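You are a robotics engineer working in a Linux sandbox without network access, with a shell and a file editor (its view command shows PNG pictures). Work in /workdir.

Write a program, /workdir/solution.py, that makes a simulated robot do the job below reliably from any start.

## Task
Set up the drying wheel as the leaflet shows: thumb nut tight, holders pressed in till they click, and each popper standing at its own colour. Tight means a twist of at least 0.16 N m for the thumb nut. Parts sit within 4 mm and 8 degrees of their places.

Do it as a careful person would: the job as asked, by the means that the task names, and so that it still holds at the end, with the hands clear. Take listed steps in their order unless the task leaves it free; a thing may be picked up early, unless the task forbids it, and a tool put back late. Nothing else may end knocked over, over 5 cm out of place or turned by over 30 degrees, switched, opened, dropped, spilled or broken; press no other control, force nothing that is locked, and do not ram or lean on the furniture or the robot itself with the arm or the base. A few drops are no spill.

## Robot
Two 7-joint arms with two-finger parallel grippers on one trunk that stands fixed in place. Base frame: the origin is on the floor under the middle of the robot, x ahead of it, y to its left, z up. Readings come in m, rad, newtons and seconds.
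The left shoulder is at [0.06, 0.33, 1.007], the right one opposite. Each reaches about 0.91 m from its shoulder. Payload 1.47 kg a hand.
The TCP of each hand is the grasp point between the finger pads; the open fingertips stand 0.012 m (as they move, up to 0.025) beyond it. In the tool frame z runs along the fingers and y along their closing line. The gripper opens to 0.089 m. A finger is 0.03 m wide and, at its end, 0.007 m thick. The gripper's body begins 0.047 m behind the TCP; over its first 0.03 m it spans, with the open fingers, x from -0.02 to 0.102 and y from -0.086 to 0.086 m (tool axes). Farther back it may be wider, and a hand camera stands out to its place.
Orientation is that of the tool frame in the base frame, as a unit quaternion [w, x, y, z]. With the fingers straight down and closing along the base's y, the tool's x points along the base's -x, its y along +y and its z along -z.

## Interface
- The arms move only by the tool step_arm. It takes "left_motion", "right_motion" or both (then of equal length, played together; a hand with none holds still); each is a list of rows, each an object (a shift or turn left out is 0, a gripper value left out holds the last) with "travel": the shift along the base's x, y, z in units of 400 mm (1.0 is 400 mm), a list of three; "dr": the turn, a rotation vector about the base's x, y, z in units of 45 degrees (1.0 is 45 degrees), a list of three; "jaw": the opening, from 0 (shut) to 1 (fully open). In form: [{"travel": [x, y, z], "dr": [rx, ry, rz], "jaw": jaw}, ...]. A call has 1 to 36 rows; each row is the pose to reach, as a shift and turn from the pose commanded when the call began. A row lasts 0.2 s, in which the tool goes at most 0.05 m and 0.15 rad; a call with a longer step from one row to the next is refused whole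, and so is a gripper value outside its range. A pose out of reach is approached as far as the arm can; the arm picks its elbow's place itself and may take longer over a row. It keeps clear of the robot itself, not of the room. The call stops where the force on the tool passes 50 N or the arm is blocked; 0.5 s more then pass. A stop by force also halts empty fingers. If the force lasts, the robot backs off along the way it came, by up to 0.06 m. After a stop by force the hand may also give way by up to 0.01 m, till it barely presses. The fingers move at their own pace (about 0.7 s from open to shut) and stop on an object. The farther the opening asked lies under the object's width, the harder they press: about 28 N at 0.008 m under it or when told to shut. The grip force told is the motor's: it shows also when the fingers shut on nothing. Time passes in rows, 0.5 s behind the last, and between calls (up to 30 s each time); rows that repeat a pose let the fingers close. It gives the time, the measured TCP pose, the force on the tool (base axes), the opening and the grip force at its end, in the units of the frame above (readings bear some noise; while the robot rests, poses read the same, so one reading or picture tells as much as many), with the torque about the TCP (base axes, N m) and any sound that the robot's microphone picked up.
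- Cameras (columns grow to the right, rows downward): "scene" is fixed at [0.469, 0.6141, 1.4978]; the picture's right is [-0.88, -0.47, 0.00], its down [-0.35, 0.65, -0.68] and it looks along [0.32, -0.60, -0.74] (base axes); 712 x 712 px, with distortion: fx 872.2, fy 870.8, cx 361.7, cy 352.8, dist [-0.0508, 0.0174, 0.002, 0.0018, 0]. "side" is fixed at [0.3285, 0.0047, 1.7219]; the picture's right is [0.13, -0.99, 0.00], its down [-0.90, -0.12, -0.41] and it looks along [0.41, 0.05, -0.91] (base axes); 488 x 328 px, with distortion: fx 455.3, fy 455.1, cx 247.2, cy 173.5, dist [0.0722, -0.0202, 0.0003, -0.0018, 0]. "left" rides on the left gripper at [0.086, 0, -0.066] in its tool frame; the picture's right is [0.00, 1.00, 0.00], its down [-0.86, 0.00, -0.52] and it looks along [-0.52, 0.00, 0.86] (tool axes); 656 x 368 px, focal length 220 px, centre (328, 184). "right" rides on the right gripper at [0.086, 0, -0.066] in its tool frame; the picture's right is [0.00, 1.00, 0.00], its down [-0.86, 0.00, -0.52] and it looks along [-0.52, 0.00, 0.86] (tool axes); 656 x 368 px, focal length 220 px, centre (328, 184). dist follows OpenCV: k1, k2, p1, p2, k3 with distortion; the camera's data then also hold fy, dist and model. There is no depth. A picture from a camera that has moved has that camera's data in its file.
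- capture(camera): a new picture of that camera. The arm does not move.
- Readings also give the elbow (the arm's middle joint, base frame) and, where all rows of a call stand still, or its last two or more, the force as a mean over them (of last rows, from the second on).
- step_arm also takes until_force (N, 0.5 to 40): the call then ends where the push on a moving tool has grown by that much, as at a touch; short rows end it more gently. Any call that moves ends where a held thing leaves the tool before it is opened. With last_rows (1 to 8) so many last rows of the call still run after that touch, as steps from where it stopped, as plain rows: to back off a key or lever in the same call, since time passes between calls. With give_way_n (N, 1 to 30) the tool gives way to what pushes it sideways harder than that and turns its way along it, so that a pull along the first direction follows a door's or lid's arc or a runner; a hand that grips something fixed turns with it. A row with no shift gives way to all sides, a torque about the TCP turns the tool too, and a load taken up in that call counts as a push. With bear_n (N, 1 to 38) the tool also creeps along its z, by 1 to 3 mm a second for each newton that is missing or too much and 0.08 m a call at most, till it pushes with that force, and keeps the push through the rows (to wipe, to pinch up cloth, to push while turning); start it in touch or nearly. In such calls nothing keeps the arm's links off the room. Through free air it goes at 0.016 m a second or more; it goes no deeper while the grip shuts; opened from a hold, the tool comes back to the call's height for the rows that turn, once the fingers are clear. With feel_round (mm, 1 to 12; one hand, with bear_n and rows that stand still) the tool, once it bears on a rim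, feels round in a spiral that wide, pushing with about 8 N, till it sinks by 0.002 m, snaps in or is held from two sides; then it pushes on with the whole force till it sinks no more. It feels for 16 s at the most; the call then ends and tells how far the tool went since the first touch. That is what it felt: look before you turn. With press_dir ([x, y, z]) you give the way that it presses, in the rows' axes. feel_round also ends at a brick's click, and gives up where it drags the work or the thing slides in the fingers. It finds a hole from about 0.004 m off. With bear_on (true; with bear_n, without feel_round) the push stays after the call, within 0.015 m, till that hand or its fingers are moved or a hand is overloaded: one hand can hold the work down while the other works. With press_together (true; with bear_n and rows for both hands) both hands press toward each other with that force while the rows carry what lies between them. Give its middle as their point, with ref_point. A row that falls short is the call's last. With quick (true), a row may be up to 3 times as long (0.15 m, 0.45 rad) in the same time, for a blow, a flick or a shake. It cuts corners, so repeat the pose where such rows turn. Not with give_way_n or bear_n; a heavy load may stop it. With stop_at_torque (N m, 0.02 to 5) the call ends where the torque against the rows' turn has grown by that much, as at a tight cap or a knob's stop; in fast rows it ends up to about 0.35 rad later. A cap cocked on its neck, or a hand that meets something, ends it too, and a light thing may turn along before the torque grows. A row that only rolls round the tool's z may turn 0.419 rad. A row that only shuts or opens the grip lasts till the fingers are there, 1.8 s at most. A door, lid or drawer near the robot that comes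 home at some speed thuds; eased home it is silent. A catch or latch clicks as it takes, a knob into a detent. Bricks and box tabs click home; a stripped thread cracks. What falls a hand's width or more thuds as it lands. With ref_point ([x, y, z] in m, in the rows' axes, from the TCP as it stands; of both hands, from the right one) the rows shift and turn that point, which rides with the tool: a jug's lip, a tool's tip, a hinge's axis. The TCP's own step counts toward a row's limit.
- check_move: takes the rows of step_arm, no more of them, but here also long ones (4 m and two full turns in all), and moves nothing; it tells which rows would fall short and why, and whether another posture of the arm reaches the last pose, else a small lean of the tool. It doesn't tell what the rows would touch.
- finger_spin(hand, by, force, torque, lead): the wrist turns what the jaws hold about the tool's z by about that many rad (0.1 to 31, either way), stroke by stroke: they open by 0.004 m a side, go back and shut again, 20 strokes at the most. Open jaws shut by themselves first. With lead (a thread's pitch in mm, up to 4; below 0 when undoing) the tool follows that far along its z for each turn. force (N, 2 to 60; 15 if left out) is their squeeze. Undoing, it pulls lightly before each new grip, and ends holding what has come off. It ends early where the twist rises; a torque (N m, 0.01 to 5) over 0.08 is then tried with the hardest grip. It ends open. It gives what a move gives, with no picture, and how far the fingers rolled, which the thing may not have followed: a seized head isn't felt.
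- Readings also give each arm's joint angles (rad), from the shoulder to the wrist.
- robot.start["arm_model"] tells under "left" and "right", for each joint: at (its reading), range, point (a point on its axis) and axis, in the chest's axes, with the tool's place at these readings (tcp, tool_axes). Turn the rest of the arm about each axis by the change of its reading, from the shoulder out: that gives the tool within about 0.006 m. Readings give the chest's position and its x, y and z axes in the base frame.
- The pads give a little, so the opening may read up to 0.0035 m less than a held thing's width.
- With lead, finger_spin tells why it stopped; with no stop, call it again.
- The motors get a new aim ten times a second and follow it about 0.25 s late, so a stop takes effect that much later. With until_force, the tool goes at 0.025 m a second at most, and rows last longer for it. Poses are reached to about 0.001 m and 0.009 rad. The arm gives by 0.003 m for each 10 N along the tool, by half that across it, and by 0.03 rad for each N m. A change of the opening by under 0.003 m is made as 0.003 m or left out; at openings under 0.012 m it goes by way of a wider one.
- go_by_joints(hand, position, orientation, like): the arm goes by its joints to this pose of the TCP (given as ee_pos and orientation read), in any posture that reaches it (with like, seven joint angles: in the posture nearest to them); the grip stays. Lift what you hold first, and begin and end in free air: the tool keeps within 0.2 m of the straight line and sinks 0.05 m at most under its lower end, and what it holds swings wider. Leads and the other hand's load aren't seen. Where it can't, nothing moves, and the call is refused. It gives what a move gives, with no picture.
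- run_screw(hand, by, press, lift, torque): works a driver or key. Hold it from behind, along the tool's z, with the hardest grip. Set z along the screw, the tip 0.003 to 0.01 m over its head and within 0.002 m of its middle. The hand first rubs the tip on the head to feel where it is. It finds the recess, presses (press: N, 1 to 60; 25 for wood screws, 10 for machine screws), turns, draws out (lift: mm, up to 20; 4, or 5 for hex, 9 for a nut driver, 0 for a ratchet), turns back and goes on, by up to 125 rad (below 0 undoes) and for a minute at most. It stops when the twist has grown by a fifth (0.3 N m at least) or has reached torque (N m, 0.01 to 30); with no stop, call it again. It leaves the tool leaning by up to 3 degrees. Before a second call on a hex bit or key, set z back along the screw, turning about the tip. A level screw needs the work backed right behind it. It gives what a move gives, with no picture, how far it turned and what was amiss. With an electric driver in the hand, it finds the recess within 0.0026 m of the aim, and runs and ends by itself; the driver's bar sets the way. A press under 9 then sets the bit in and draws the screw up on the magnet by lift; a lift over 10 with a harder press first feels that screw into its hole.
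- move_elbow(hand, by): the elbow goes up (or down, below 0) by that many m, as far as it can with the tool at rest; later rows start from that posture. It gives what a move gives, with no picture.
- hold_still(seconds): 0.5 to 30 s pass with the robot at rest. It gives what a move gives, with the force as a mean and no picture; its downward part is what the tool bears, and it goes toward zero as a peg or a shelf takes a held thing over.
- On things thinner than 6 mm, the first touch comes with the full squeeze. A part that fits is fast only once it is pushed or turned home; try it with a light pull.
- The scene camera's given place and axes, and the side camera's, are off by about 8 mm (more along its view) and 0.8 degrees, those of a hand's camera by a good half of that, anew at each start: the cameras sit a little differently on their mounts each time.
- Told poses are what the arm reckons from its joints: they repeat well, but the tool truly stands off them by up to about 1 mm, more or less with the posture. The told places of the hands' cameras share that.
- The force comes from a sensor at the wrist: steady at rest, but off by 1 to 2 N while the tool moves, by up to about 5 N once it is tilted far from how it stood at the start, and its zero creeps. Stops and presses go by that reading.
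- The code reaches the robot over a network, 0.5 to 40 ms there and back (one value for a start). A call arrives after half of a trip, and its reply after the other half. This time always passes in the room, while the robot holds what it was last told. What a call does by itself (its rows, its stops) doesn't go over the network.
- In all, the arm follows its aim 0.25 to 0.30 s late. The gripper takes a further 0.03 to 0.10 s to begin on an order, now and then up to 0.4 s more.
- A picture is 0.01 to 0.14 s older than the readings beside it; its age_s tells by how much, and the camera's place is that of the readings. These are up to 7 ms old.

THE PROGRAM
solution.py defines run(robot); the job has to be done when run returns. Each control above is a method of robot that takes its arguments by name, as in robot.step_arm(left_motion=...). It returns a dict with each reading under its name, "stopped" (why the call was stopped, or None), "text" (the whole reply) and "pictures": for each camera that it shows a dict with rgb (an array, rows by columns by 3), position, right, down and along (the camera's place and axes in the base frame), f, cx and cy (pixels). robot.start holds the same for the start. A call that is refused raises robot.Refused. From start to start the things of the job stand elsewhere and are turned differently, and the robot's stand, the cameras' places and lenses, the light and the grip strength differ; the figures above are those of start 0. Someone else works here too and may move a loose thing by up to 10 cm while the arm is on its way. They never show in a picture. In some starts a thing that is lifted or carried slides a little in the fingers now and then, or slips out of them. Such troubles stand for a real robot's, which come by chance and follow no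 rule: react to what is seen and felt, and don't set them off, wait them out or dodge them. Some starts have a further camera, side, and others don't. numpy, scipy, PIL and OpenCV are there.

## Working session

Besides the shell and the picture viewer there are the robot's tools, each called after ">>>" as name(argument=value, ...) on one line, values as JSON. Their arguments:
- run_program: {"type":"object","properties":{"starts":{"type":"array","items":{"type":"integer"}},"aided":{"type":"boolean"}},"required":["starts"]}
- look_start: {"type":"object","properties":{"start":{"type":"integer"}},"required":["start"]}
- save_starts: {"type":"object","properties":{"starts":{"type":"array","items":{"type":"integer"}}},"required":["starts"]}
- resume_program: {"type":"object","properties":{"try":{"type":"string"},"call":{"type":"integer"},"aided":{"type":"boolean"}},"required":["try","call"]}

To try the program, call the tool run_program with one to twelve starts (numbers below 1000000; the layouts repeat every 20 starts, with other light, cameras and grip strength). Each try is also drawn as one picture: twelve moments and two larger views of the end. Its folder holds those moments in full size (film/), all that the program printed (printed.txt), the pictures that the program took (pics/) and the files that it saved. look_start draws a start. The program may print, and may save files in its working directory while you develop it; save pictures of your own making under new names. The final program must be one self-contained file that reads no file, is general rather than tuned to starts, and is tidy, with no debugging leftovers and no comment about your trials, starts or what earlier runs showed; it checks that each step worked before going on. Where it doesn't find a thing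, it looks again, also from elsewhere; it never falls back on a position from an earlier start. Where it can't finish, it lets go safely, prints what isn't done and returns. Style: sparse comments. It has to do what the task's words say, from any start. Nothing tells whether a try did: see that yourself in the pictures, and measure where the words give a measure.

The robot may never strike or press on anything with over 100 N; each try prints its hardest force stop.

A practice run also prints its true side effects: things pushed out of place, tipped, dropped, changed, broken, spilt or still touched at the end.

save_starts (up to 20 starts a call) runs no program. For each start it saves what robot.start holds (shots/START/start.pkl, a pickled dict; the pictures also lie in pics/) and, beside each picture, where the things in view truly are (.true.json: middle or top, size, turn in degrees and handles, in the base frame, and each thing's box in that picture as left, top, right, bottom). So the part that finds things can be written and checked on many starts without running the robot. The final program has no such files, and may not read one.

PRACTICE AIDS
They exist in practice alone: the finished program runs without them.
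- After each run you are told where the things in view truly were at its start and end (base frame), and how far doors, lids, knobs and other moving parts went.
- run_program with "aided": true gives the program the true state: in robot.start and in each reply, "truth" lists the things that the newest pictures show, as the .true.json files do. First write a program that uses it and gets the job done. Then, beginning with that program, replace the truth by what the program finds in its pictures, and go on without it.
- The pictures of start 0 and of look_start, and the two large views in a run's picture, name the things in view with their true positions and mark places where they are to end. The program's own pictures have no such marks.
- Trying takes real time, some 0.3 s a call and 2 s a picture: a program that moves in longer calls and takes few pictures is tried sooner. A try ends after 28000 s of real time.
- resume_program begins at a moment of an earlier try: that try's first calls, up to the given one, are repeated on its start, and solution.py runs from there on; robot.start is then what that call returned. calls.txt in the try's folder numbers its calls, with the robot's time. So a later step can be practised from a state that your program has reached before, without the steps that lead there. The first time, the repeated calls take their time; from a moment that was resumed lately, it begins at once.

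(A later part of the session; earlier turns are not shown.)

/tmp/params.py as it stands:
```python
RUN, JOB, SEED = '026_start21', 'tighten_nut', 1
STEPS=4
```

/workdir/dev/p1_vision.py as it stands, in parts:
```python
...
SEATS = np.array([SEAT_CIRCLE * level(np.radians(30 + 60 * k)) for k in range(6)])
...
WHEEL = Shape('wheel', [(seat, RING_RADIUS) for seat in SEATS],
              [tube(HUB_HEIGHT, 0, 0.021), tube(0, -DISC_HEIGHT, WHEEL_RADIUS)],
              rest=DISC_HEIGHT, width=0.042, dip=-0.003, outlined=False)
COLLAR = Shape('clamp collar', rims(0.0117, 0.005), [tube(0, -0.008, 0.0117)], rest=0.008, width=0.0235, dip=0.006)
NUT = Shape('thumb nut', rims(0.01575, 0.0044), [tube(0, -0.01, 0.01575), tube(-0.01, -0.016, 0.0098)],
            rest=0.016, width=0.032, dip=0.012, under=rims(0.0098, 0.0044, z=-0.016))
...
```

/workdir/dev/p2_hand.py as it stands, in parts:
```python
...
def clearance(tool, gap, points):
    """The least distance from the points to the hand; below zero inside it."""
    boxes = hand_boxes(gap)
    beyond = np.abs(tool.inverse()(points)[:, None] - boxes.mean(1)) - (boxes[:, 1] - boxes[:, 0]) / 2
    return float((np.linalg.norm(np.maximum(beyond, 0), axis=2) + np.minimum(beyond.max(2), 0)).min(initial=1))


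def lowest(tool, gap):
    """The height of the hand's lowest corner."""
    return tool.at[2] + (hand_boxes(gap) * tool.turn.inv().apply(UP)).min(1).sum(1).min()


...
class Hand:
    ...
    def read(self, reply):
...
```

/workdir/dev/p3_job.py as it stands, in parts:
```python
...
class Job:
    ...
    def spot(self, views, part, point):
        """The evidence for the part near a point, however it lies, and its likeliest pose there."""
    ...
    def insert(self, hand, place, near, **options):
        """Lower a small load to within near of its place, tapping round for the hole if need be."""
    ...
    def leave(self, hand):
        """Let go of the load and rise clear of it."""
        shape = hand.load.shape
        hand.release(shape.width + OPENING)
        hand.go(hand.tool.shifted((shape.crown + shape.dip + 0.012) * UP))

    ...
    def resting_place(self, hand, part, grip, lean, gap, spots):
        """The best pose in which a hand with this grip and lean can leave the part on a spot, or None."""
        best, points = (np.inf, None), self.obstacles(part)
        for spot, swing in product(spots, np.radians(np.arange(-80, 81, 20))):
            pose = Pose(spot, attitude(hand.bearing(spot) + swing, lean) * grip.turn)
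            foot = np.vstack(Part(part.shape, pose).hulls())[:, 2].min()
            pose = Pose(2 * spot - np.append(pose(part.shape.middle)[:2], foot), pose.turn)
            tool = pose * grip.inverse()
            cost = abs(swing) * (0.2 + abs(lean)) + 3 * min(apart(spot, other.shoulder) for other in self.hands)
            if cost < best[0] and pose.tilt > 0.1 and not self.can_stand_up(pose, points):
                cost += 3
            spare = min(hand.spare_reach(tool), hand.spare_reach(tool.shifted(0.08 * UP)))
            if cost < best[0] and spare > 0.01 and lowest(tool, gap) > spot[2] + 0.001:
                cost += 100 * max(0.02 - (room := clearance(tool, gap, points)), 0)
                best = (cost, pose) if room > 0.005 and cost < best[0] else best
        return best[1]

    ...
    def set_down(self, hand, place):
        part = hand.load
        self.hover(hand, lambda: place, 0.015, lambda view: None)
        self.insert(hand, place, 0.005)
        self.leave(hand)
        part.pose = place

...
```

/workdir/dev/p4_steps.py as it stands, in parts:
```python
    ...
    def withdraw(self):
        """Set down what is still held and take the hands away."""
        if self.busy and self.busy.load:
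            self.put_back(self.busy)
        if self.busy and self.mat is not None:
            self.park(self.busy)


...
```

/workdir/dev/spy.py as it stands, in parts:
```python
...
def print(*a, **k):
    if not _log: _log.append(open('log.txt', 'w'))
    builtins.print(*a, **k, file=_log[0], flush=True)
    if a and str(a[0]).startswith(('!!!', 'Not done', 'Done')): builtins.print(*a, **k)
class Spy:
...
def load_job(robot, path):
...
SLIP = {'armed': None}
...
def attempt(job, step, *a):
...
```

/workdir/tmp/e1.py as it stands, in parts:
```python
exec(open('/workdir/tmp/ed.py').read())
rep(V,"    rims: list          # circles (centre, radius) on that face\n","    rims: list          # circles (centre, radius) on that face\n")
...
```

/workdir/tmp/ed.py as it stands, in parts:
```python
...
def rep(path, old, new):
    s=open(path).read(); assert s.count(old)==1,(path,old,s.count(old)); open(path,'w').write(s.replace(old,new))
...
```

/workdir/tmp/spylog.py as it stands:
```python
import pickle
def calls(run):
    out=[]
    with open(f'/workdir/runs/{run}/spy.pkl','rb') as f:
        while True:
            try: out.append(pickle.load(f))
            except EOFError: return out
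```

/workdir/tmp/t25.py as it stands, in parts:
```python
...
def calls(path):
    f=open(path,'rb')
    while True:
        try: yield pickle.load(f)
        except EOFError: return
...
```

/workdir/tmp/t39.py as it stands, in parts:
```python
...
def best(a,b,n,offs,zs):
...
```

```bash
cd /workdir; cat > /tmp/e.py <<'E'
exec(open('/workdir/tmp/ed.py').read())
rep(J,"""            if cost < best[0] and spare > 0.01 and lowest(tool, gap) > spot[2] + 0.001:
                cost += 100 * max(0.02 - (room := clearance(tool, gap, points)), 0)
""","""            fall = max(spot[2] + 0.001 - lowest(tool, gap), 0)
            if cost < best[0] and spare > 0.01 and fall < 0.008:
                cost += 100 * max(0.02 - (room := clearance(tool, gap, points)), 0)
""")
rep(J,"self.insert(hand, place, 0.005)\n        self.leave(hand)\n        part.pose = place","self.insert(hand, place, 0.005 if place is part.home else 0.01)\n        self.leave(hand)\n        part.pose = place")
E
python3 /tmp/e.py; python3 tmp/t45.py 8
cat > dev/exp6.py <<'E'
def run(robot):
    o = robot.hold_still(seconds=0.5)
    RUN, JOB, SEED, STEPS, PDROP = CASES[min(CASES, key=lambda t: abs(t - robot.start['t']))]
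    robot.start = {**pickle.load(open('/workdir/shots/1/start.pkl','rb')), **o}
    job = load_job(Spy(robot), '/workdir/runs/%s/%s.job' % (RUN, JOB))
    if 'PREP' in globals(): PREP(job, RUN)
    rng = np.random.default_rng(SEED)
    shapes = [p.shape for p in job.mounted]
    seats = sorted(range(6), key=lambda seat: -job.wheel.pose(SEATS[seat])[0])
    todo = [(job.mount_wheel,)] * (WHEEL not in shapes) + [(job.mount_collar,)] * (COLLAR not in shapes) + [(job.start_nut,), (job.tighten_nut,)] * (NUT not in shapes)
    todo += [(job.seat_holder, s) for s in seats if s not in job.seated] + [(job.stand_popper, s) for s in seats if s not in job.standing] + [(job.inspect,)]
    for step in todo[:STEPS]:
        SLIP['armed'] = rng.random() * 0.9 if rng.random() < PDROP and step[0] not in (job.tighten_nut, job.inspect) else None
        t0 = job.robot.n
        try:
            job.attempt(*step); print('!!! ok', step[0].__name__, step[1:], 'calls', t0, job.robot.n)
        except (Trouble, robot.Refused) as t:
            print('!!! FAILED', step[0].__name__, step[1:], t)
            if step[0] != job.stand_popper: break
    job.withdraw()
E
cat > tmp/mk6.py <<'E'
# usage: mk6.py RUN:JOB:SEED:STEPS:PDROP ...
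import sys,re,os
C={}
for a in sys.argv[1:]:
    run,job,seed,steps,p=a.split(':')
    n=int(re.findall(r'SAVED %s call (\d+)'%job,open('/workdir/runs/%s/log.txt'%run).read())[-1])
    L=[l.split() for l in open('/workdir/runs/%s/calls.txt'%run) if l[0].isdigit()]
    off=int(os.environ.get('OFF',0)); t=float(next(l[1] for l in L if int(l[0])==n+off)); C[t]=(run,job,int(seed),int(steps),float(p)); print(run,'call',n+off,'t',t)
open('/tmp/params.py','w').write('CASES = %r\n%s\n'%(C,os.environ.get('EXTRA','')))
os.system('cd /workdir; ./build.sh dev/spy.py /tmp/params.py dev/exp6.py')
E
grep SAVED runs/026_start23/log.txt | tr '\n' ' '; ls runs/026_start20/*.job runs/026_start22/*.job
```

```text
8 clamp collar [ 597. -142.  753.] tilt 90 head 17: 
      right pick [ 17. -20.   0.] w 24 -> [611. -86. 753.] tilt 0 head 0 tool [ 4. 70.  0.] 2s
SAVED survey call 34 SAVED mount_wheel call 59 SAVED mount_collar call 137 SAVED start_nut call 157 SAVED tighten_nut call 167 SAVED seat_holder3 call 208 SAVED seat_holder2 call 254 SAVED seat_holder4 call 291 SAVED seat_holder1 call 330 SAVED seat_holder5 call 368 SAVED seat_holder0 call 409 SAVED stand_popper3 call 428 SAVED stand_popper2 call 448 SAVED stand_popper4 call 468 SAVED stand_popper1 call 488 SAVED stand_popper5 call 507 SAVED stand_popper0 call 527 SAVED inspect call 530 runs/026_start20/mount_wheel.job
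runs/026_start20/survey.job
runs/026_start20/trouble103.job
runs/026_start20/trouble83.job
runs/026_start20/trouble88.job
runs/026_start20/trouble93.job
runs/026_start20/trouble98.job
runs/026_start22/mount_collar.job
runs/026_start22/mount_wheel.job
runs/026_start22/survey.job
runs/026_start22/trouble114.job
runs/026_start22/trouble135.job
runs/026_start22/trouble150.job
runs/026_start22/trouble154.job
runs/026_start22/trouble158.job
```

```bash
cd /workdir; python3 tmp/mk6.py 026_start23:seat_holder0:5:7:0.7 026_start20:mount_wheel:1:1:0 026_start22:trouble135:1:2:0; grep -n "Trouble" runs/026_start22/log.txt
```

```text
026_start23 call 409 t 681.1
026_start20 call 59 t 84.4
026_start22 call 135 t 171.3
39:!!! Trouble: the thumb nut does not sit in its place
52:!!! Trouble: the thumb nut does not sit in its place
60:!!! Trouble: the thumb nut is not in sight
65:!!! Trouble: the thumb nut is not in sight
70:!!! Trouble: the thumb nut is not in sight
```

>>> resume_program(try="026_start23", call=409, aided=true)

```text
start 23: the program ran to its end; ended at 1561 s after 482 calls; force stops 0; side effects: none; picture: runs/035_start23/film.png
truly, at the start (base frame, m): turner motor middle [0.676, 0.025, 0.801], turned -90.0 degrees; drying wheel middle [0.756, -0.155, 0.761], turned -150.0 degrees; clamp collar middle [0.596, -0.11, 0.753], turned -90.0 degrees; popper middle [0.741, 0.215, 0.806], turned 60.0 degrees; popper middle [0.811, 0.27, 0.806], turned 85.0 degrees; popper middle [0.741, 0.16, 0.806], turned 110.0 degrees; popper middle [0.811, 0.16, 0.806], turned 60.0 degrees; popper middle [0.811, 0.215, 0.806], turned 85.0 degrees; popper middle [0.741, 0.27, 0.806], turned 110.0 degrees; thumb nut middle [0.596, -0.185, 0.757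], turned -90.0 degrees; lure holder middle [0.656, 0.27, 0.768], turned -90.0 degrees; lure holder middle [0.656, 0.215, 0.768], turned -90.0 degrees; lure holder middle [0.656, 0.16, 0.768], turned -90.0 degrees; lure holder middle [0.586, 0.27, 0.768], turned -90.0 degrees; lure holder middle [0.586, 0.215, 0.768], turned -90.0 degrees; lure holder middle [0.586, 0.16, 0.768], turned -90.0 degrees
truly, at the end (base frame, m): turner motor middle [0.676, 0.025, 0.801], turned -90.0 degrees; drying wheel middle [0.676, 0.025, 0.823], turned -93.0 degrees; clamp collar middle [0.676, 0.025, 0.839], turned -116.0 degrees; popper middle [0.682, 0.13, 0.759], turned 86.0 degrees; popper middle [0.728, -0.011, 0.879], turned 103.0 degrees; popper middle [0.734, 0.055, 0.879], turned 152.0 degrees; popper middle [0.714, 0.097, 0.759], turned -91.0 degrees; popper middle [0.711, 0.332, 0.75], turned -96.0 degrees; popper middle [0.619, -0.005, 0.879], turned -135.0 degrees; thumb nut middle [0.676, 0.025, 0.851], turned -64.0 degrees; lure holder middle [0.621, 0.06, 0.826], turned -51.0 degrees; lure holder middle [0.673, -0.04, 0.826], turned -87.0 degrees; lure holder middle [0.679, 0.09, 0.826], turned -85.0 degrees; lure holder middle [0.618, -0.005, 0.826], turned -54.0 degrees; lure holder middle [0.734, 0.055, 0.826], turned -72.0 degrees; lure holder middle [0.731, -0.01, 0.826], turned -119.0 degrees
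!!! ok stand_popper (3,) calls 0 20
!!! ok stand_popper (2,) calls 20 40
!!! practice drop of popper call 50
!!! Trouble: the popper slipped out of the fingers call 52
!!! Trouble: a popper cannot be gripped where it lies call 69
!!! Trouble: a popper cannot be gripped where it lies call 70
!!! Trouble: a popper cannot be gripped where it lies call 71
!!! Trouble: a popper cannot be gripped where it lies call 72
!!! FAILED stand_popper (4,) a popper cannot be gripped where it lies
!!! practice drop of popper call 83
!!! Trouble: the popper slipped out of the fingers call 85
!!! Trouble: a popper cannot be gripped where it lies call 100
!!! Trouble: a popper cannot be gripped where it lies call 101
!!! Trouble: a popper cannot be gripped where it lies call 102
!!! Trouble: a popper cannot be gripped where it lies call 103
!!! FAILED stand_popper (1,) a popper cannot be gripped where it lies
!!! practice drop of popper call 114
!!! Trouble: the popper slipped out of the fingers call 116
!!! Trouble: a popper is not in sight call 195
!!! Trouble: a popper is not in sight call 271
!!! Trouble: a popper is not in sight call 347
!!! Trouble: a popper is not in sight call 402
!!! FAILED stand_popper (5,) a popper is not in sight
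!!! practice drop of popper call 414
!!! Trouble: the popper slipped out of the fingers call 416
!!! ok stand_popper (0,) calls 403 473
!!! Trouble: a popper cannot be gripped where it lies call 473
!!! Trouble: a popper cannot be gripped where it lies call 474
!!! Trouble: a popper cannot be gripped where it lies call 475
!!! Trouble: a popper cannot be gripped where it lies call 476
!!! Trouble: a popper cannot be gripped where it lies call 477
!!! FAILED inspect () a popper cannot be gripped where it lies
```

>>> resume_program(try="026_start20", call=59, aided=true)

```text
start 20: the program ran to its end; ended at 200 s after 69 calls; force stops 0; side effects: none; picture: runs/036_start20/film.png
truly, at the start (base frame, m): turner motor middle [0.676, 0.025, 0.801], turned -90.0 degrees; drying wheel middle [0.756, -0.155, 0.761], turned -150.0 degrees; clamp collar middle [0.596, -0.11, 0.753], turned -90.0 degrees; popper middle [0.741, 0.215, 0.806], turned 60.0 degrees; popper middle [0.811, 0.27, 0.806], turned 85.0 degrees; popper middle [0.741, 0.16, 0.806], turned 110.0 degrees; popper middle [0.811, 0.16, 0.806], turned 60.0 degrees; popper middle [0.811, 0.215, 0.806], turned 85.0 degrees; popper middle [0.741, 0.27, 0.806], turned 110.0 degrees; thumb nut middle [0.596, -0.185, 0.757], turned -90.0 degrees; lure holder middle [0.656, 0.27, 0.768], turned -90.0 degrees; lure holder middle [0.656, 0.215, 0.768], turned -90.0 degrees; lure holder middle [0.656, 0.16, 0.768], turned -90.0 degrees; lure holder middle [0.586, 0.27, 0.768], turned -90.0 degrees; lure holder middle [0.586, 0.215, 0.768], turned -90.0 degrees; lure holder middle [0.586, 0.16, 0.768], turned -90.0 degrees
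truly, at the end (base frame, m): turner motor middle [0.676, 0.025, 0.801], turned -90.0 degrees; drying wheel middle [0.677, 0.025, 0.823], turned -89.0 degrees; clamp collar middle [0.676, 0.025, 0.839], turned 41.0 degrees; popper middle [0.741, 0.215, 0.806], turned 60.0 degrees; popper middle [0.811, 0.27, 0.806], turned 85.0 degrees; popper middle [0.741, 0.16, 0.806], turned 110.0 degrees; popper middle [0.811, 0.16, 0.806], turned 60.0 degrees; popper middle [0.811, 0.215, 0.806], turned 85.0 degrees; popper middle [0.741, 0.27, 0.806], turned 110.0 degrees; thumb nut middle [0.596, -0.185, 0.757], turned -90.0 degrees; lure holder middle [0.656, 0.27, 0.768], turned -90.0 degrees; lure holder middle [0.656, 0.215, 0.768], turned -90.0 degrees; lure holder middle [0.656, 0.16, 0.768], turned -90.0 degrees; lure holder middle [0.586, 0.27, 0.768], turned -90.0 degrees; lure holder middle [0.586, 0.215, 0.768], turned -90.0 degrees; lure holder middle [0.586, 0.16, 0.768], turned -90.0 degrees
!!! ok mount_collar () calls 0 66
```

>>> resume_program(try="026_start22", call=135, aided=true)

```text
start 22: the program ran to its end; ended at 432 s after 178 calls; force stops 0; side effects: none; picture: runs/037_start22/film.png
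truly, at the start (base frame, m): turner motor middle [0.676, 0.025, 0.801], turned -90.0 degrees; drying wheel middle [0.756, -0.155, 0.761], turned -150.0 degrees; clamp collar middle [0.596, -0.11, 0.753], turned -90.0 degrees; popper middle [0.741, 0.215, 0.806], turned 60.0 degrees; popper middle [0.811, 0.27, 0.806], turned 85.0 degrees; popper middle [0.741, 0.16, 0.806], turned 110.0 degrees; popper middle [0.811, 0.16, 0.806], turned 60.0 degrees; popper middle [0.811, 0.215, 0.806], turned 85.0 degrees; popper middle [0.741, 0.27, 0.806], turned 110.0 degrees; thumb nut middle [0.596, -0.185, 0.757], turned -90.0 degrees; lure holder middle [0.656, 0.27, 0.768], turned -90.0 degrees; lure holder middle [0.656, 0.215, 0.768], turned -90.0 degrees; lure holder middle [0.656, 0.16, 0.768], turned -90.0 degrees; lure holder middle [0.586, 0.27, 0.768], turned -90.0 degrees; lure holder middle [0.586, 0.215, 0.768], turned -90.0 degrees; lure holder middle [0.586, 0.16, 0.768], turned -90.0 degrees
truly, at the end (base frame, m): turner motor middle [0.675, 0.025, 0.801], turned -90.0 degrees; drying wheel middle [0.675, 0.025, 0.823], turned -87.0 degrees; clamp collar middle [0.675, 0.025, 0.839], turned -108.0 degrees; popper middle [0.741, 0.215, 0.806], turned 60.0 degrees; popper middle [0.811, 0.27, 0.806], turned 85.0 degrees; popper middle [0.741, 0.16, 0.806], turned 110.0 degrees; popper middle [0.811, 0.16, 0.806], turned 60.0 degrees; popper middle [0.811, 0.215, 0.806], turned 85.0 degrees; popper middle [0.741, 0.27, 0.806], turned 110.0 degrees; thumb nut middle [0.675, 0.026, 0.851], turned -121.0 degrees; lure holder middle [0.656, 0.27, 0.768], turned -90.0 degrees; lure holder middle [0.656, 0.215, 0.768], turned -90.0 degrees; lure holder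 middle [0.656, 0.16, 0.768], turned -90.0 degrees; lure holder middle [0.586, 0.27, 0.768], turned -90.0 degrees; lure holder middle [0.586, 0.215, 0.768], turned -90.0 degrees; lure holder middle [0.586, 0.16, 0.768], turned -90.0 degrees
!!! Trouble: the thumb nut does not go into its place call 26
!!! Trouble: the thumb nut does not go into its place call 52
!!! Trouble: the thumb nut does not sit in its place call 82
!!! Trouble: the thumb nut does not go into its place call 139
!!! Trouble: the thumb nut does not go into its place call 166
!!! FAILED start_nut () the thumb nut does not go into its place
```

```bash
cd /workdir; cut -c1-230 runs/035_start23/log.txt | grep -v "follow wheel" | sed -n 20,140p
```

```text
  #40 lean 2 [-0.1, 0.4]
SAVED stand_popper2 call 40
!!! ok stand_popper (2,) calls 20 40
=== stand_popper 4 call 40
PLAN popper [811.4, 160.3, 854.3] -> [678.2, 89.3, 927.1] cost 1.28 left [28.0, 7.3, -21.3]
  #44 follow popper True met 0.76 [810.9, 160.1, 854.3] d [-0.4, -0.2, -0.1] yaw 0.0 tilt 0.0
  #47 follow popper True met 0.71 [810.8, 160.4, 853.9] d [-0.1, 0.3, -0.3] yaw 0.0 tilt 0.0
!!! practice drop of popper call 50
  #51 l 759.3 {} [0.6619, 0.0966, 0.9725] F [1.1, 0.6, 0.3] M [-0.05, 0.17, -0.1] gap 0.0336  ['heard: thud']
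!!! Trouble: the popper slipped out of the fingers call 52
  TRUTH [('eel', 676, 25, 823, -92, 0), ('lar', 676, 25, 839, -116, 0), ('per', 731, -10, 879, 103, 0), ('per', 731, 54, 879, 152, 4), ('per', 714, 97, 759, -91, 86), ('nut', 676, 25, 851, -64, 0), ('der', 621, 59, 826, -51, 1), (
SAVED trouble53 call 53
=== stand_popper 4 call 53
LOCATE popper call 53
  spot 4.7 [717.5, 97.5, 760.1] tilt 85 head 174
  located [717.5, 97.5, 760.1] tilt 85 head 174 call 69
    true popper [714.0, 97.0, 759.0] 86
!!! Trouble: a popper cannot be gripped where it lies call 69
  TRUTH [('eel', 676, 25, 823, -92, 0), ('lar', 676, 25, 839, -116, 0), ('per', 731, -10, 879, 103, 0), ('per', 731, 54, 879, 152, 4), ('per', 714, 97, 759, -91, 86), ('nut', 676, 25, 851, -64, 0), ('der', 621, 59, 826, -51, 1), (
SAVED trouble70 call 70
=== stand_popper 4 call 70
!!! Trouble: a popper cannot be gripped where it lies call 70
  TRUTH [('eel', 676, 25, 823, -92, 0), ('lar', 676, 25, 839, -116, 0), ('per', 731, -10, 879, 103, 0), ('per', 731, 54, 879, 152, 4), ('per', 714, 97, 759, -91, 86), ('nut', 676, 25, 851, -64, 0), ('der', 621, 59, 826, -51, 1), (
SAVED trouble71 call 71
=== stand_popper 4 call 71
!!! Trouble: a popper cannot be gripped where it lies call 71
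  TRUTH [('eel', 676, 25, 823, -92, 0), ('lar', 676, 25, 839, -116, 0), ('per', 731, -10, 879, 103, 0), ('per', 731, 54, 879, 152, 4), ('per', 714, 97, 759, -91, 86), ('nut', 676, 25, 851, -64, 0), ('der', 621, 59, 826, -51, 1), (
SAVED trouble72 call 72
=== stand_popper 4 call 72
!!! Trouble: a popper cannot be gripped where it lies call 72
  TRUTH [('eel', 676, 25, 823, -92, 0), ('lar', 676, 25, 839, -116, 0), ('per', 731, -10, 879, 103, 0), ('per', 731, 54, 879, 152, 4), ('per', 714, 97, 759, -91, 86), ('nut', 676, 25, 851, -64, 0), ('der', 621, 59, 826, -51, 1), (
SAVED trouble73 call 73
!!! FAILED stand_popper (4,) a popper cannot be gripped where it lies
=== stand_popper 1 call 73
PLAN popper [741.6, 215.0, 853.9] -> [673.2, -40.6, 927.0] cost 1.02 left [20.0, 40.4, -31.1]
  #76 follow popper True met 0.78 [741.0, 215.0, 853.6] d [-0.6, 0.1, -0.3] yaw 0.0 tilt 0.0
  #80 follow popper True met 0.68 [740.8, 215.0, 853.4] d [-0.2, -0.0, -0.2] yaw 0.0 tilt 0.0
!!! practice drop of popper call 83
  #84 l 806.6 {} [0.6862, 0.0503, 1.0361] F [0.5, 0.7, 0.2] M [-0.07, 0.08, -0.06] gap 0.0336  ['heard: thud']
!!! Trouble: the popper slipped out of the fingers call 85
  TRUTH [('eel', 676, 25, 823, -92, 0), ('lar', 676, 25, 839, -116, 0), ('per', 731, -10, 879, 103, 0), ('per', 731, 53, 879, 152, 4), ('per', 714, 97, 759, -91, 86), ('nut', 676, 25, 851, -64, 0), ('der', 621, 59, 826, -50, 1), (
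SAVED trouble86 call 86
=== stand_popper 1 call 86
LOCATE popper call 86
  spot 7.2 [684.8, 129.4, 760.4] tilt 88 head 175
  located [684.8, 129.4, 760.4] tilt 88 head 175 call 100
    true popper [682.0, 130.0, 759.0] 86
!!! Trouble: a popper cannot be gripped where it lies call 100
  TRUTH [('eel', 676, 25, 823, -92, 0), ('lar', 676, 25, 839, -116, 0), ('per', 731, -10, 879, 103, 0), ('per', 731, 53, 879, 152, 4), ('per', 714, 97, 759, -91, 86), ('nut', 676, 25, 851, -64, 0), ('der', 621, 59, 826, -50, 1), (
SAVED trouble101 call 101
=== stand_popper 1 call 101
!!! Trouble: a popper cannot be gripped where it lies call 101
  TRUTH [('eel', 676, 25, 823, -92, 0), ('lar', 676, 25, 839, -116, 0), ('per', 731, -10, 879, 103, 0), ('per', 731, 53, 879, 152, 4), ('per', 714, 97, 759, -91, 86), ('nut', 676, 25, 851, -64, 0), ('der', 621, 59, 826, -50, 1), (
SAVED trouble102 call 102
=== stand_popper 1 call 102
!!! Trouble: a popper cannot be gripped where it lies call 102
  TRUTH [('eel', 676, 25, 823, -92, 0), ('lar', 676, 25, 839, -116, 0), ('per', 731, -10, 879, 103, 0), ('per', 731, 53, 879, 152, 4), ('per', 714, 97, 759, -91, 86), ('nut', 676, 25, 851, -64, 0), ('der', 621, 59, 826, -50, 1), (
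SAVED trouble103 call 103
=== stand_popper 1 call 103
!!! Trouble: a popper cannot be gripped where it lies call 103
  TRUTH [('eel', 676, 25, 823, -92, 0), ('lar', 676, 25, 839, -116, 0), ('per', 731, -10, 879, 103, 0), ('per', 731, 53, 879, 152, 4), ('per', 714, 97, 759, -91, 86), ('nut', 676, 25, 851, -64, 0), ('der', 621, 59, 826, -50, 1), (
SAVED trouble104 call 104
!!! FAILED stand_popper (1,) a popper cannot be gripped where it lies
=== stand_popper 5 call 104
PLAN popper [811.7, 215.1, 854.0] -> [620.7, 59.0, 927.2] cost 0.96 left [24.0, -8.7, -25.8]
  #107 follow popper True met 0.74 [810.8, 215.3, 854.0] d [-0.9, 0.2, -0.0] yaw 0.0 tilt 0.0
  #111 follow popper True met 0.70 [811.1, 215.2, 853.8] d [0.3, -0.1, -0.2] yaw 0.0 tilt 0.0
!!! practice drop of popper call 114
  #115 l 849.4 {} [0.7197, 0.1516, 0.9723] F [0.6, -0.2, 0.4] M [0.05, 0.1, -0.03] gap 0.0336  ['heard: thud, thud']
!!! Trouble: the popper slipped out of the fingers call 116
  TRUTH [('eel', 676, 25, 823, -92, 0), ('lar', 676, 25, 839, -116, 0), ('per', 731, -10, 879, 103, 0), ('per', 731, 53, 879, 152, 4), ('per', 714, 97, 759, -91, 86), ('nut', 676, 25, 851, -64, 0), ('der', 621, 59, 826, -50, 1), (
SAVED trouble117 call 117
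=== stand_popper 5 call 117
LOCATE popper call 117
  spot 6.0 [707.8, 330.6, 753.6] tilt 85 head -1
  located [707.8, 330.6, 753.6] tilt 85 head -1 call 132
    true popper [711.0, 332.0, 750.0] 86
REGRIP popper [707.8, 330.6, 753.6] tilt 85 head -1 | cost 3.7 left [-0.5, 24.7, 0.0] gap 40.0 mid [-20.2, 0.0, 13.7] -> [611.0, -160.2, 761.2] tilt 90 head -42 [-41.7, 20.0, 0.0]
  #135 follow popper True met 0.64 [758.2, 331.2, 756.0] d [0.5, 1.0, -1.7] yaw 52.3 tilt 84.6
  #138 l 886.3 {'until_force': 4} [0.7137, 0.3322, 0.7862] F [0.9, 0.5, 0.6] M [-0.05, 0.16, -0.06] gap 0.0403 TOUCH 5 
LOCATE popper call 142
!!! Trouble: a popper is not in sight call 195
  TRUTH [('eel', 676, 25, 823, -92, 0), ('lar', 676, 25, 839, -116, 0), ('per', 731, -10, 879, 103, 0), ('per', 731, 53, 879, 152, 4), ('per', 714, 97, 759, -91, 86), ('nut', 676, 25, 851, -64, 0), ('der', 621, 59, 826, -50, 1), (
SAVED trouble196 call 196
=== stand_popper 5 call 196
LOCATE popper call 196
  spot 5.4 [707.9, 332.1, 749.4] tilt 86 head 0
  located [707.9, 332.1, 749.4] tilt 86 head 0 call 208
    true popper [711.0, 332.0, 750.0] 86
REGRIP popper [707.9, 332.1, 749.4] tilt 86 head 0 | cost 4.4 left [2.1, 14.0, -10.3] gap 40.0 mid [-29.5, 0.0, 16.2] -> [611.0, -135.2, 761.2] tilt 90 head -40 [-40.2, 10.0, 0.0]
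  #211 follow popper True met 0.50 [758.0, 332.5, 753.4] d [0.3, 0.2, 0.4] yaw -65.2 tilt 86.1
  #214 l 1042.5 {'until_force': 4} [0.7309, 0.3373, 0.7804] F [-0.1, 0.6, 0.8] M [-0.03, 0.08, -0.05] gap 0.039 TOUCH 7 
LOCATE popper call 218
!!! Trouble: a popper is not in sight call 271
  TRUTH [('eel', 676, 25, 823, -92, 0), ('lar', 676, 25, 839, -116, 0), ('per', 731, -10, 879, 103, 0), ('per', 731, 53, 879, 152, 4), ('per', 714, 97, 759, -91, 86), ('nut', 676, 25, 851, -64, 0), ('der', 621, 59, 826, -50, 1), (
SAVED trouble272 call 272
=== stand_popper 5 call 272
LOCATE popper call 272
  spot 4.9 [707.8, 331.7, 748.6] tilt 86 head 0
  located [707.8, 331.7, 748.6] tilt 86 head 0 call 284
    true popper [711.0, 332.0, 750.0] 86
REGRIP popper [707.8, 331.7, 748.6] tilt 86 head 0 | cost 5.3 left [3.8, 23.9, -10.9] gap 32.0 mid [-44.2, 0.0, 6.4] -> [611.0, -160.2, 761.2] tilt 90 head -42 [-41.7, 20.0, 0.0]
  #287 follow popper True met 0.51 [757.8, 331.8, 752.0] d [0.2, 0.0, -0.3] yaw -66.2 tilt 86.3
  #290 l 1196.9 {'until_force': 4} [0.7405, 0.3384, 0.7847] F [-0.9, 0.1, 1.2] M [0.0, 0.03, -0.04] gap 0.0317 TOUCH 6 
LOCATE popper call 294
!!! Trouble: a popper is not in sight call 347
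  TRUTH [('eel', 676, 25, 823, -92, 0), ('lar', 676, 25, 839, -116, 0), ('per', 731, -10, 879, 103, 0), ('per', 731, 53, 879, 152, 4), ('per', 714, 97, 759, -91, 86), ('nut', 676, 25, 851, -64, 0), ('der', 621, 59, 826, -50, 1), (
SAVED trouble348 call 348
=== stand_popper 5 call 348
LOCATE popper call 348
!!! Trouble: a popper is not in sight call 402
  TRUTH [('eel', 676, 25, 823, -92, 0), ('lar', 676, 25, 839, -116, 0), ('per', 731, -10, 879, 103, 0), ('per', 731, 53, 879, 152, 4), ('per', 714, 97, 759, -91, 86), ('nut', 676, 25, 851, -64, 0), ('der', 621, 59, 826, -50, 1), (
SAVED trouble403 call 403
!!! FAILED stand_popper (5,) a popper is not in sight
=== stand_popper 0 call 403
PLAN popper [741.4, 269.9, 854.0] -> [618.2, -5.9, 927.1] cost 0.30 left [4.0, -5.0, -31.0]
  #407 follow popper True met 0.79 [741.7, 270.0, 853.9] d [0.3, 0.1, -0.1] yaw 0.0 tilt 0.0
  #411 follow popper True met 0.71 [741.8, 270.0, 853.2] d [0.1, 0.0, -0.8] yaw 0.0 tilt 0.0
!!! practice drop of popper call 414
  #416 l 1458.6 {} [0.6069, 0.0003, 0.9719] F [-0.4, -0.2, 0.2] M [0.04, -0.06, -0.03] gap 0.0  ['heard: thud']
!!! Trouble: the popper slipped out of the fingers call 416
```

View /workdir/runs/035_start23/film.png

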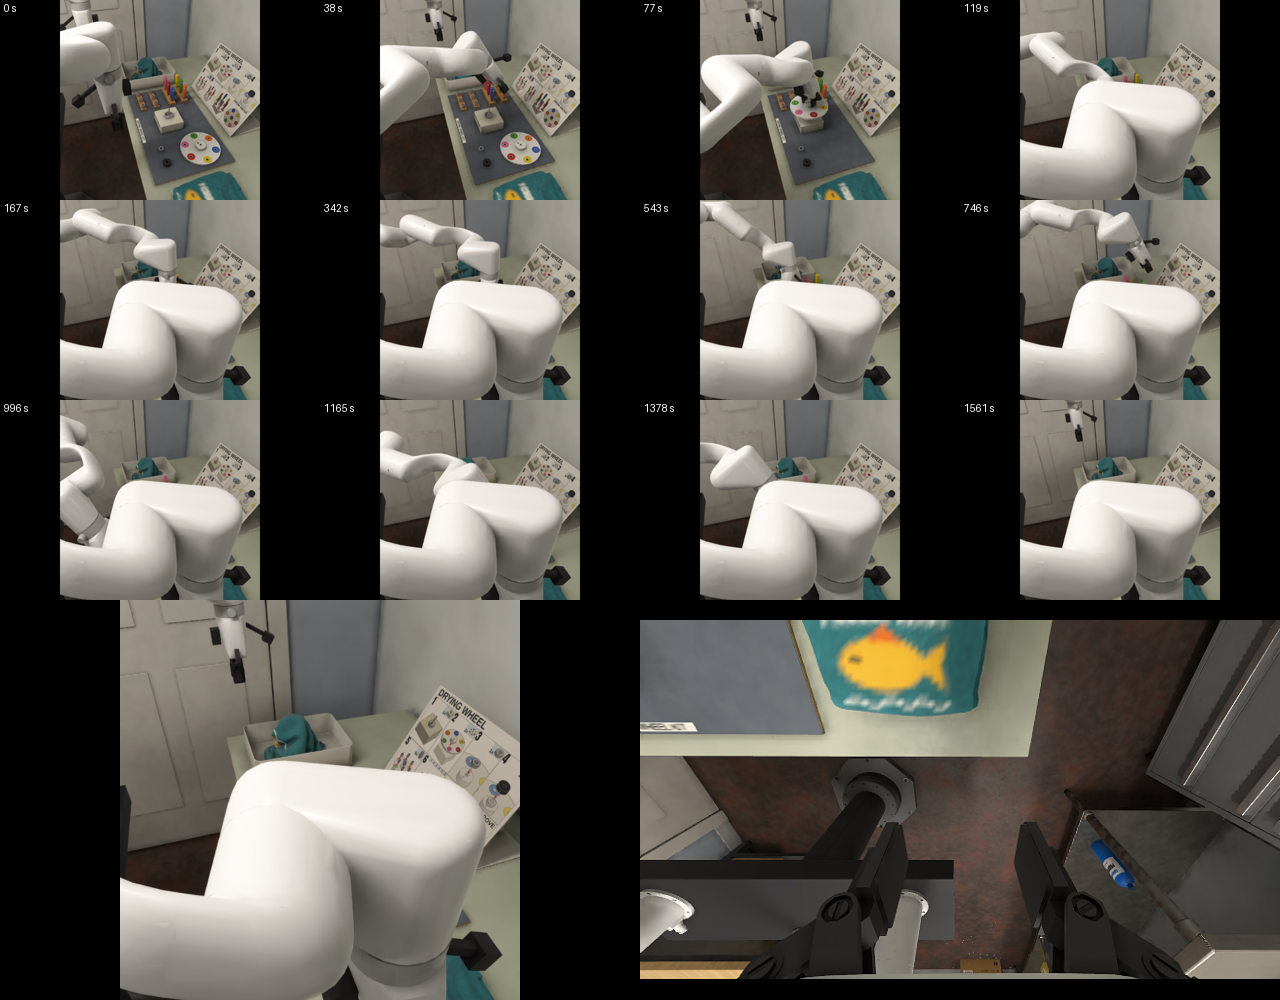

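```bash
cd /workdir; cut -c1-230 runs/037_start22/log.txt | head -90; echo; cut -c1-230 runs/036_start20/log.txt
```

```text
=== start_nut call 0
LOCATE thumb nut call 0
  spot 4.0 [722.8, -5.1, 822.7] tilt 1 head 76
  located [722.8, -5.1, 822.7] tilt 1 head 76 call 10
    true thumb nut [723.0, -3.0, 827.0] 180
PLAN thumb nut [722.8, -4.9, 830.7] -> [675.1, 24.0, 868.5] cost 3.47 left [12.0, -6.8, -26.4]
  #13 follow thumb nut True met 0.71 [722.5, -4.9, 830.4] d [-0.3, 0.0, -0.3] yaw 7.2 tilt 0.8
  #17 follow thumb nut True met 0.68 [722.4, -4.5, 830.2] d [-0.1, 0.4, -0.2] yaw 7.2 tilt 0.8
  #23 load thumb nut met 0.40 d(tool) [0.2, -0.1, -0.8] rot [-0.0, 0.0, 0.0] gap 0.032 ('ERR', [-0.1, -1.4, -2.9], 179)
  #23 follow wheel True met 0.96 [674.4, 23.6, 820.3] d [-0.9, -0.1, -0.2] yaw 176.6 tilt 0.4
  lower -> -4.3
!!! Trouble: the thumb nut does not go into its place call 26
  TRUTH [('eel', 675, 25, 823, -93, 0), ('lar', 675, 25, 839, -119, 0), ('nut', 674, 26, 859, 159, 179)]
SAVED trouble27 call 27
  #31 load thumb nut met 0.47 d(tool) [0.1, -0.0, -0.5] rot [-0.0, -0.0, -0.0] gap 0.032 ('ERR', [0.6, -1.0, -2.4], 179)
  #34 l 214.9 {'until_force': 3} [0.7182, -0.0037, 0.8473] F [0.3, 0.6, 0.3] M [-0.1, -0.02, -0.02] gap 0.032 TOUCH 11 
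  lower -> 1.4
=== start_nut call 36
PLAN thumb nut [722.4, -4.5, 830.2] -> [674.3, 23.9, 868.3] cost 3.62 left [16.0, -66.8, -26.5]
  #40 follow thumb nut True met 0.61 [720.8, -3.9, 829.9] d [-1.6, 0.6, -0.3] yaw -6.8 tilt 0.0
  #43 follow thumb nut True met 0.66 [720.8, -4.2, 829.7] d [0.1, -0.3, -0.2] yaw -6.8 tilt 0.0
  #49 load thumb nut met 0.60 d(tool) [-0.4, 0.3, 1.4] rot [-0.0, -0.0, -0.0] gap 0.0316 ('ERR', [-2.0, -0.6, -6.4], 179)
  #49 follow wheel True met 0.99 [674.6, 23.4, 820.1] d [0.2, -0.2, -0.2] yaw -179.8 tilt 0.4
  lower -> -4.3
!!! Trouble: the thumb nut does not go into its place call 52
  TRUTH [('eel', 675, 25, 823, -90, 0), ('lar', 675, 25, 839, -116, 0), ('nut', 676, 25, 862, -131, 179)]
SAVED trouble53 call 53
  #57 load thumb nut met 0.58 d(tool) [0.1, -0.4, -0.2] rot [0.0, 0.0, -0.0] gap 0.0316 ('ERR', [-0.8, -0.1, -5.7], 179)
  #60 l 248.0 {'until_force': 3} [0.719, 0.0012, 0.848] F [-0.4, 0.6, 0.3] M [-0.1, -0.06, 0.0] gap 0.0316 TOUCH 14 
  lower -> -1.1
=== start_nut call 62
PLAN thumb nut [720.8, -4.2, 829.7] -> [674.5, 23.7, 868.1] cost 3.57 left [16.0, -66.8, -26.5]
  #66 follow thumb nut True met 0.66 [720.6, -4.4, 829.4] d [-0.3, -0.2, -0.3] yaw -66.8 tilt 0.0
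  #70 follow thumb nut True met 0.67 [720.6, -4.6, 829.2] d [0.0, -0.2, -0.2] yaw -66.8 tilt 0.0
  #76 load thumb nut met 0.39 d(tool) [0.7, 0.4, -2.2] rot [0.0, 0.0, -0.0] gap 0.0316 ('ERR', [0.3, -2.6, -2.6], 179)
  #76 follow wheel True met 0.97 [674.7, 24.0, 820.2] d [0.0, 0.6, 0.1] yaw -176.9 tilt 0.3
  lower -> -3.2
  #82 follow thumb nut True met 0.47 [680.4, 21.4, 864.2] d [5.5, -2.9, -0.7] yaw -26.5 tilt 0.4
!!! Trouble: the thumb nut does not sit in its place call 82
  TRUTH [('eel', 675, 25, 823, -87, 0), ('lar', 675, 25, 839, -108, 0), ('nut', 675, 25, 851, -121, 180)]
SAVED trouble83 call 83
=== start_nut call 83
PLAN thumb nut [680.4, 21.4, 864.2] -> [674.6, 24.2, 868.2] cost 0.33 left [4.0, -26.4, -26.4]
  #87 follow thumb nut False met 0.38 [680.4, 21.4, 864.2] d [0.0, 0.0, 0.0] yaw -26.5 tilt 0.4
LOCATE thumb nut call 87
  spot 0.6 [536.5, -9.0, 750.7] tilt 65 head 180
  spot 4.1 [674.3, 23.4, 846.2] tilt 2 head 27
  located [674.3, 23.4, 846.2] tilt 2 head 27 call 123
    true thumb nut [675.0, 25.0, 851.0] 180
PLAN thumb nut [674.5, 23.5, 854.2] -> [674.6, 24.2, 868.2] cost 0.26 left [0.0, -26.5, -26.4]
  #126 follow thumb nut True met 0.61 [673.7, 24.1, 853.8] d [-0.8, 0.6, -0.4] yaw -2.2 tilt 2.0
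  #130 follow thumb nut True met 0.55 [673.2, 24.0, 853.8] d [-0.5, -0.1, -0.0] yaw -2.2 tilt 2.0
  #136 load thumb nut met 0.58 d(tool) [-0.0, 0.2, -0.8] rot [-0.0, -0.0, 0.0] gap 0.0316 ('ERR', [-2.3, -0.8, -5.0], 180)
  #136 follow wheel True met 0.96 [674.7, 23.9, 820.8] d [0.1, -0.0, 0.6] yaw -177.0 tilt 0.3
  lower -> -4.2
!!! Trouble: the thumb nut does not go into its place call 139
  TRUTH [('eel', 675, 25, 823, -87, 0), ('lar', 675, 25, 839, -108, 0), ('nut', 677, 25, 861, -121, 179)]
SAVED trouble140 call 140
  #144 load thumb nut met 0.42 d(tool) [0.0, 0.1, 0.6] rot [0.0, 0.0, -0.0] gap 0.0316 ('ERR', [-1.5, -1.0, -4.6], 180)
  #147 l 397.8 {'until_force': 3} [0.6742, 0.0237, 0.8661] F [0.0, 0.9, -0.3] M [-0.16, -0.01, -0.01] gap 0.0316 TOUCH 13 
  lower -> 0.3
=== start_nut call 149
PLAN thumb nut [673.2, 24.0, 853.8] -> [674.6, 24.2, 868.8] cost 0.20 left [0.0, -26.5, -26.4]
  #153 follow thumb nut True met 0.63 [673.0, 23.7, 853.5] d [-0.2, -0.3, -0.3] yaw -26.5 tilt 0.0
  #157 follow thumb nut True met 0.63 [673.2, 24.0, 853.7] d [0.2, 0.3, 0.2] yaw -26.5 tilt 0.0
  #163 load thumb nut met 0.60 d(tool) [0.0, 0.4, -0.9] rot [-0.0, -0.0, -0.0] gap 0.0316 ('ERR', [-1.8, -1.9, -4.1], 179)
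  #163 follow wheel True met 0.96 [674.5, 23.6, 820.6] d [-0.2, -0.3, -0.2] yaw -177.0 tilt 0.3
  lower -> -4.2
!!! Trouble: the thumb nut does not go into its place call 166
  TRUTH [('eel', 675, 25, 823, -87, 0), ('lar', 675, 25, 839, -108, 0), ('nut', 676, 25, 861, -121, 179)]
SAVED trouble167 call 167
!!! FAILED start_nut () the thumb nut does not go into its place
  #171 load thumb nut met 0.52 d(tool) [-0.0, -0.1, 0.7] rot [-0.0, -0.0, -0.0] gap 0.0316 ('ERR', [-1.8, -1.1, -5.2], 180)
  #173 l 425.2 {'until_force': 3} [0.673, 0.0247, 0.8662] F [-0.1, 0.9, -0.3] M [-0.15, -0.02, 0.0] gap 0.0316 TOUCH 12 
  lower -> 0.4

=== mount_collar call 0
PLAN clamp collar [595.7, -109.2, 756.6] -> [676.2, 26.8, 843.9] cost 0.96 left [4.0, 0.7, -26.2]
CAL left [2.0, 2.4, -7.4] [0.3, 0.8, 0.1] wheel [676.4, 26.2, 818.1] -178.7 white [1.0635 1.0066 0.9299]
  #17 follow clamp collar False met 0.00 [595.7, -109.2, 754.9] d [0.0, 0.0, 0.0] yaw 0.0 tilt 0.0
LOCATE clamp collar call 17
  spot 8.4 [596.6, -17.9, 752.4] tilt 3 head -93
  located [596.6, -17.9, 752.4] tilt 3 head -93 call 28
    true clamp collar [597.0, -19.0, 753.0] 0
PLAN clamp collar [596.6, -18.1, 756.4] -> [676.2, 26.8, 843.9] cost inf () []
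REGRIP clamp collar [596.6, -17.9, 752.4] tilt 3 head -93 | cost 6.1 left [-153.2, -1.7, -2.9] gap 41.5 mid [-12.0, 0.0, 23.2] -> [609.3, -83.5, 752.1] tilt 0 head 0 [-97.0, -0.0, 0.0]
  #31 follow clamp collar True met 0.61 [595.7, -18.0, 756.4] d [-0.9, 0.1, 0.0] yaw -0.2 tilt 3.2
  #41 load clamp collar met 0.63 d(tool) [0.0, 0.7, -0.2] rot [0.0, -0.0, 0.0] gap 0.0224 ('ERR', [-0.5, -0.2, -0.2], 4)
  #44 l 166.0 {'until_force': 3} [0.6084, -0.0956, 0.7761] F [-0.5, -0.1, 0.6] M [0.02, -0.01, 0.0] gap 0.0224 TOUCH 13 
  lower -> 1.0
PLAN clamp collar [609.3, -83.5, 756.1] -> [676.2, 26.8, 843.9] cost 0.46 left [0.0, -97.0, -26.2]
  #50 follow clamp collar True met 0.68 [609.3, -83.5, 756.3] d [0.1, -0.1, 0.1] yaw -97.0 tilt 0.0
  #54 follow clamp collar True met 0.61 [609.4, -83.4, 756.5] d [0.1, 0.1, 0.2] yaw -97.0 tilt 0.0
  #60 load clamp collar met 0.78 d(tool) [-0.0, 0.1, -0.4] rot [0.0, 0.0, 0.0] gap 0.022 ('ERR', [0.9, 0.4, -0.0], 0)
  #60 follow wheel True met 1.00 [676.2, 25.9, 818.3] d [-0.2, -0.3, 0.2] yaw -178.8 tilt 0.1
  #63 l 193.7 {'until_force': 3, 'give_way_n': 2} [0.677, 0.0254, 0.8604] F [-0.4, 0.1, 1.0] M [0.01, -0.03, -0.01] gap 0.022 TOUCH 18 
  lower -> 0.5
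  #66 follow clamp collar True met 0.81 [677.2, 24.8, 843.1] d [0.5, -0.7, 0.3] yaw -26.4 tilt 0.1
SAVED mount_collar call 66
!!! ok mount_collar () calls 0 66
```

```bash
cd /workdir; grep -l "thud" runs/0[12]*/log.txt runs/0[12]*/printed.txt 2>/dev/null; cat > tmp/t46.py <<'E'
import sys,glob,numpy as np
sys.path.insert(0,'/workdir/tmp')
from spylog import calls
import os
for run in sorted(os.listdir('/workdir/runs')):
    if not os.path.exists('/workdir/runs/%s/spy.pkl'%run) or not 14<int(run[:3])<27: continue
    try: C=calls(run)
    except Exception as e: print(run,e); continue
    for i,(n,kw,o) in enumerate(C):
        t=o.get('text','')
        if n!='capture' and ('thud' in t or 'left the' in t or 'leaves' in (o.get('stopped') or '')):
            print(run,i)
            for j in range(max(i-4,1),i+1):
                n,kw,o=C[j]; h=kw.get('hand') or ('left' if 'left_motion' in kw else 'right')
                if n!='capture': print('    ',j,o['t'],len(kw.get(h+'_motion',[])),o[h+'_ee_pos'],o[h+'_finger_gap'],(o['stopped'] or '')[:100],'thud' in o['text'])
E
timeout 550 python3 tmp/t46.py; sed -n 25,52p runs/026_start22/log.txt | cut -c1-250
```

```text
runs/024_start17/log.txt
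runs/028_start23/log.txt
runs/029_start23/log.txt
runs/019_start0/printed.txt
019_start0 150
     147 365.8 2 [0.5815, 0.2153, 0.7931] 0.018  False
     148 367.1 4 [0.5815, 0.2144, 0.8184] 0.018  False
     149 368.6 4 [0.581, 0.2145, 0.9222] 0.018  False
     150 370.1 8 [0.6665, 0.087, 0.9208] 0.0 stopped in row 5 (left hand): the held thing left the tool; the commanded pose is now the measured o True
024_start17 279
     276 502.9 2 [0.5865, 0.2693, 0.7907] 0.018  False
     277 504.2 4 [0.5869, 0.2694, 0.8159] 0.018  False
     278 505.6 4 [0.5872, 0.2695, 0.9036] 0.018  False
     279 506.7 8 [0.6013, 0.1504, 0.9029] 0.0 stopped in row 4 (left hand): the held thing left the tool; the commanded pose is now the measured o True
025_start12 20
     16 593.5 3 [0.62, 0.0581, 0.8637] 0.0  False
     17 594.7 3 [0.6199, 0.0581, 0.8636] 0.0  False
     18 595.9 3 [0.6199, 0.0581, 0.8634] 0.0  False
     19 597.1 3 [0.6199, 0.0583, 0.8634] 0.0  False
     20 599.1 9 [0.6195, 0.0582, 0.8663] 0.002 stopped in row 9 (left hand): the held thing left the tool; the commanded pose is now the measured o False
025_start12 34
     30 608.7 9 [0.6741, -0.0392, 0.865] 0.0017 stopped in row 7 (left hand): the force on the tool changed by as much as was asked; the commanded p False
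     31 609.9 3 [0.6741, -0.039, 0.8645] 0.0007  False
     32 611.7 3 [0.6742, -0.0388, 0.8639] 0.0  False
     33 612.9 3 [0.6743, -0.0388, 0.8637] 0.0  False
     34 614.5 5 [0.6742, -0.0387, 0.8648] 0.0014 stopped in row 5 (left hand): the held thing left the tool; the commanded pose is now the measured o False
025_start12 44
     40 621.0 3 [0.6745, -0.0384, 0.8632] 0.0  False
     41 622.2 3 [0.6744, -0.0385, 0.8629] 0.0  False
     42 623.4 3 [0.6744, -0.0385, 0.8628] 0.0  False
     43 624.6 3 [0.6746, -0.0386, 0.8626] 0.0  False
     44 627.0 10 [0.6734, -0.0383, 0.8651] 0.002 stopped in row 10 (left hand): the held thing left the tool; the commanded pose is now the measured  False
  #92 follow clamp collar True met 0.66 [677.3, 22.8, 845.6] d [1.6, -1.1, 1.3] yaw -26.4 tilt 0.2
SAVED mount_collar call 92
=== start_nut call 92
PLAN thumb nut [596.9, -185.1, 766.5] -> [675.8, 23.8, 868.4] cost 2.49 left [12.0, -43.8, -26.4]
  #96 follow thumb nut True met 0.49 [595.6, -186.2, 766.4] d [-1.3, -1.1, -0.1] yaw 0.0 tilt 0.0
  #100 follow thumb nut True met 0.59 [595.5, -186.6, 766.5] d [-0.1, -0.4, 0.0] yaw 0.0 tilt 0.0
  #106 load thumb nut met 0.41 d(tool) [0.0, -0.4, -0.1] rot [0.0, -0.0, 0.0] gap 0.032 ('ERR', [-0.2, -1.4, 1.5], 1)
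  #106 follow wheel True met 0.98 [675.8, 23.4, 820.3] d [-0.1, -0.2, -0.0] yaw 179.1 tilt 0.4
  #109 l 150.8 {'until_force': 3} [0.6716, 0.0259, 0.8831] F [0.5, 0.7, 0.0] M [-0.1, 0.07, 0.01] gap 0.032 TOUCH 6 
  lower -> -0.1
  #112 follow thumb nut True met 0.55 [673.5, 24.2, 864.7] d [-2.3, 0.1, -3.4] yaw -26.3 tilt 0.4
  TRUTH [('eel', 676, 25, 823, -91, 0), ('lar', 676, 25, 839, -117, 0), ('nut', 676, 25, 859, -71, 0)]
  TRUTH [('eel', 676, 25, 823, -91, 0), ('lar', 676, 25, 839, -117, 0), ('nut', 676, 25, 859, -71, 0)]
SAVED trouble114 call 114
!!! Trouble: the thumb nut does not sit in its place
=== start_nut call 114
PLAN thumb nut [673.5, 24.2, 864.7] -> [675.7, 23.7, 868.3] cost 0.26 left [0.0, -26.5, -26.4]
  #118 follow thumb nut True met 0.46 [672.6, 25.0, 864.8] d [-0.8, 0.7, 0.1] yaw -26.3 tilt 0.4
  #122 follow thumb nut True met 0.51 [672.8, 24.8, 865.4] d [0.2, -0.2, 0.6] yaw -26.3 tilt 0.4
  #127 load thumb nut met 0.47 d(tool) [0.0, -0.1, -0.2] rot [-0.0, 0.0, -0.0] gap 0.0316 ('ERR', [-3.4, 0.6, -1.5], 0)
  #127 follow wheel True met 0.94 [675.3, 23.7, 820.5] d [-0.5, 0.3, 0.2] yaw 179.0 tilt 0.4
  #130 l 168.9 {'until_force': 3} [0.6751, 0.0236, 0.8782] F [-0.1, 0.8, 0.2] M [-0.1, 0.0, 0.0] gap 0.0316 TOUCH 8 
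  lower -> -1.7
  #133 follow thumb nut False met 0.26 [675.2, 23.6, 866.8] d [0.0, 0.0, 0.0] yaw -26.0 tilt 0.6
  TRUTH [('eel', 676, 25, 823, -91, 0), ('lar', 675, 26, 839, -117, 0), ('nut', 723, -3, 827, 179, 180)]
  TRUTH [('eel', 676, 25, 823, -91, 0), ('lar', 675, 26, 839, -117, 0), ('nut', 723, -3, 827, 179, 180)]
SAVED trouble135 call 135
!!! Trouble: the thumb nut does not sit in its place
```

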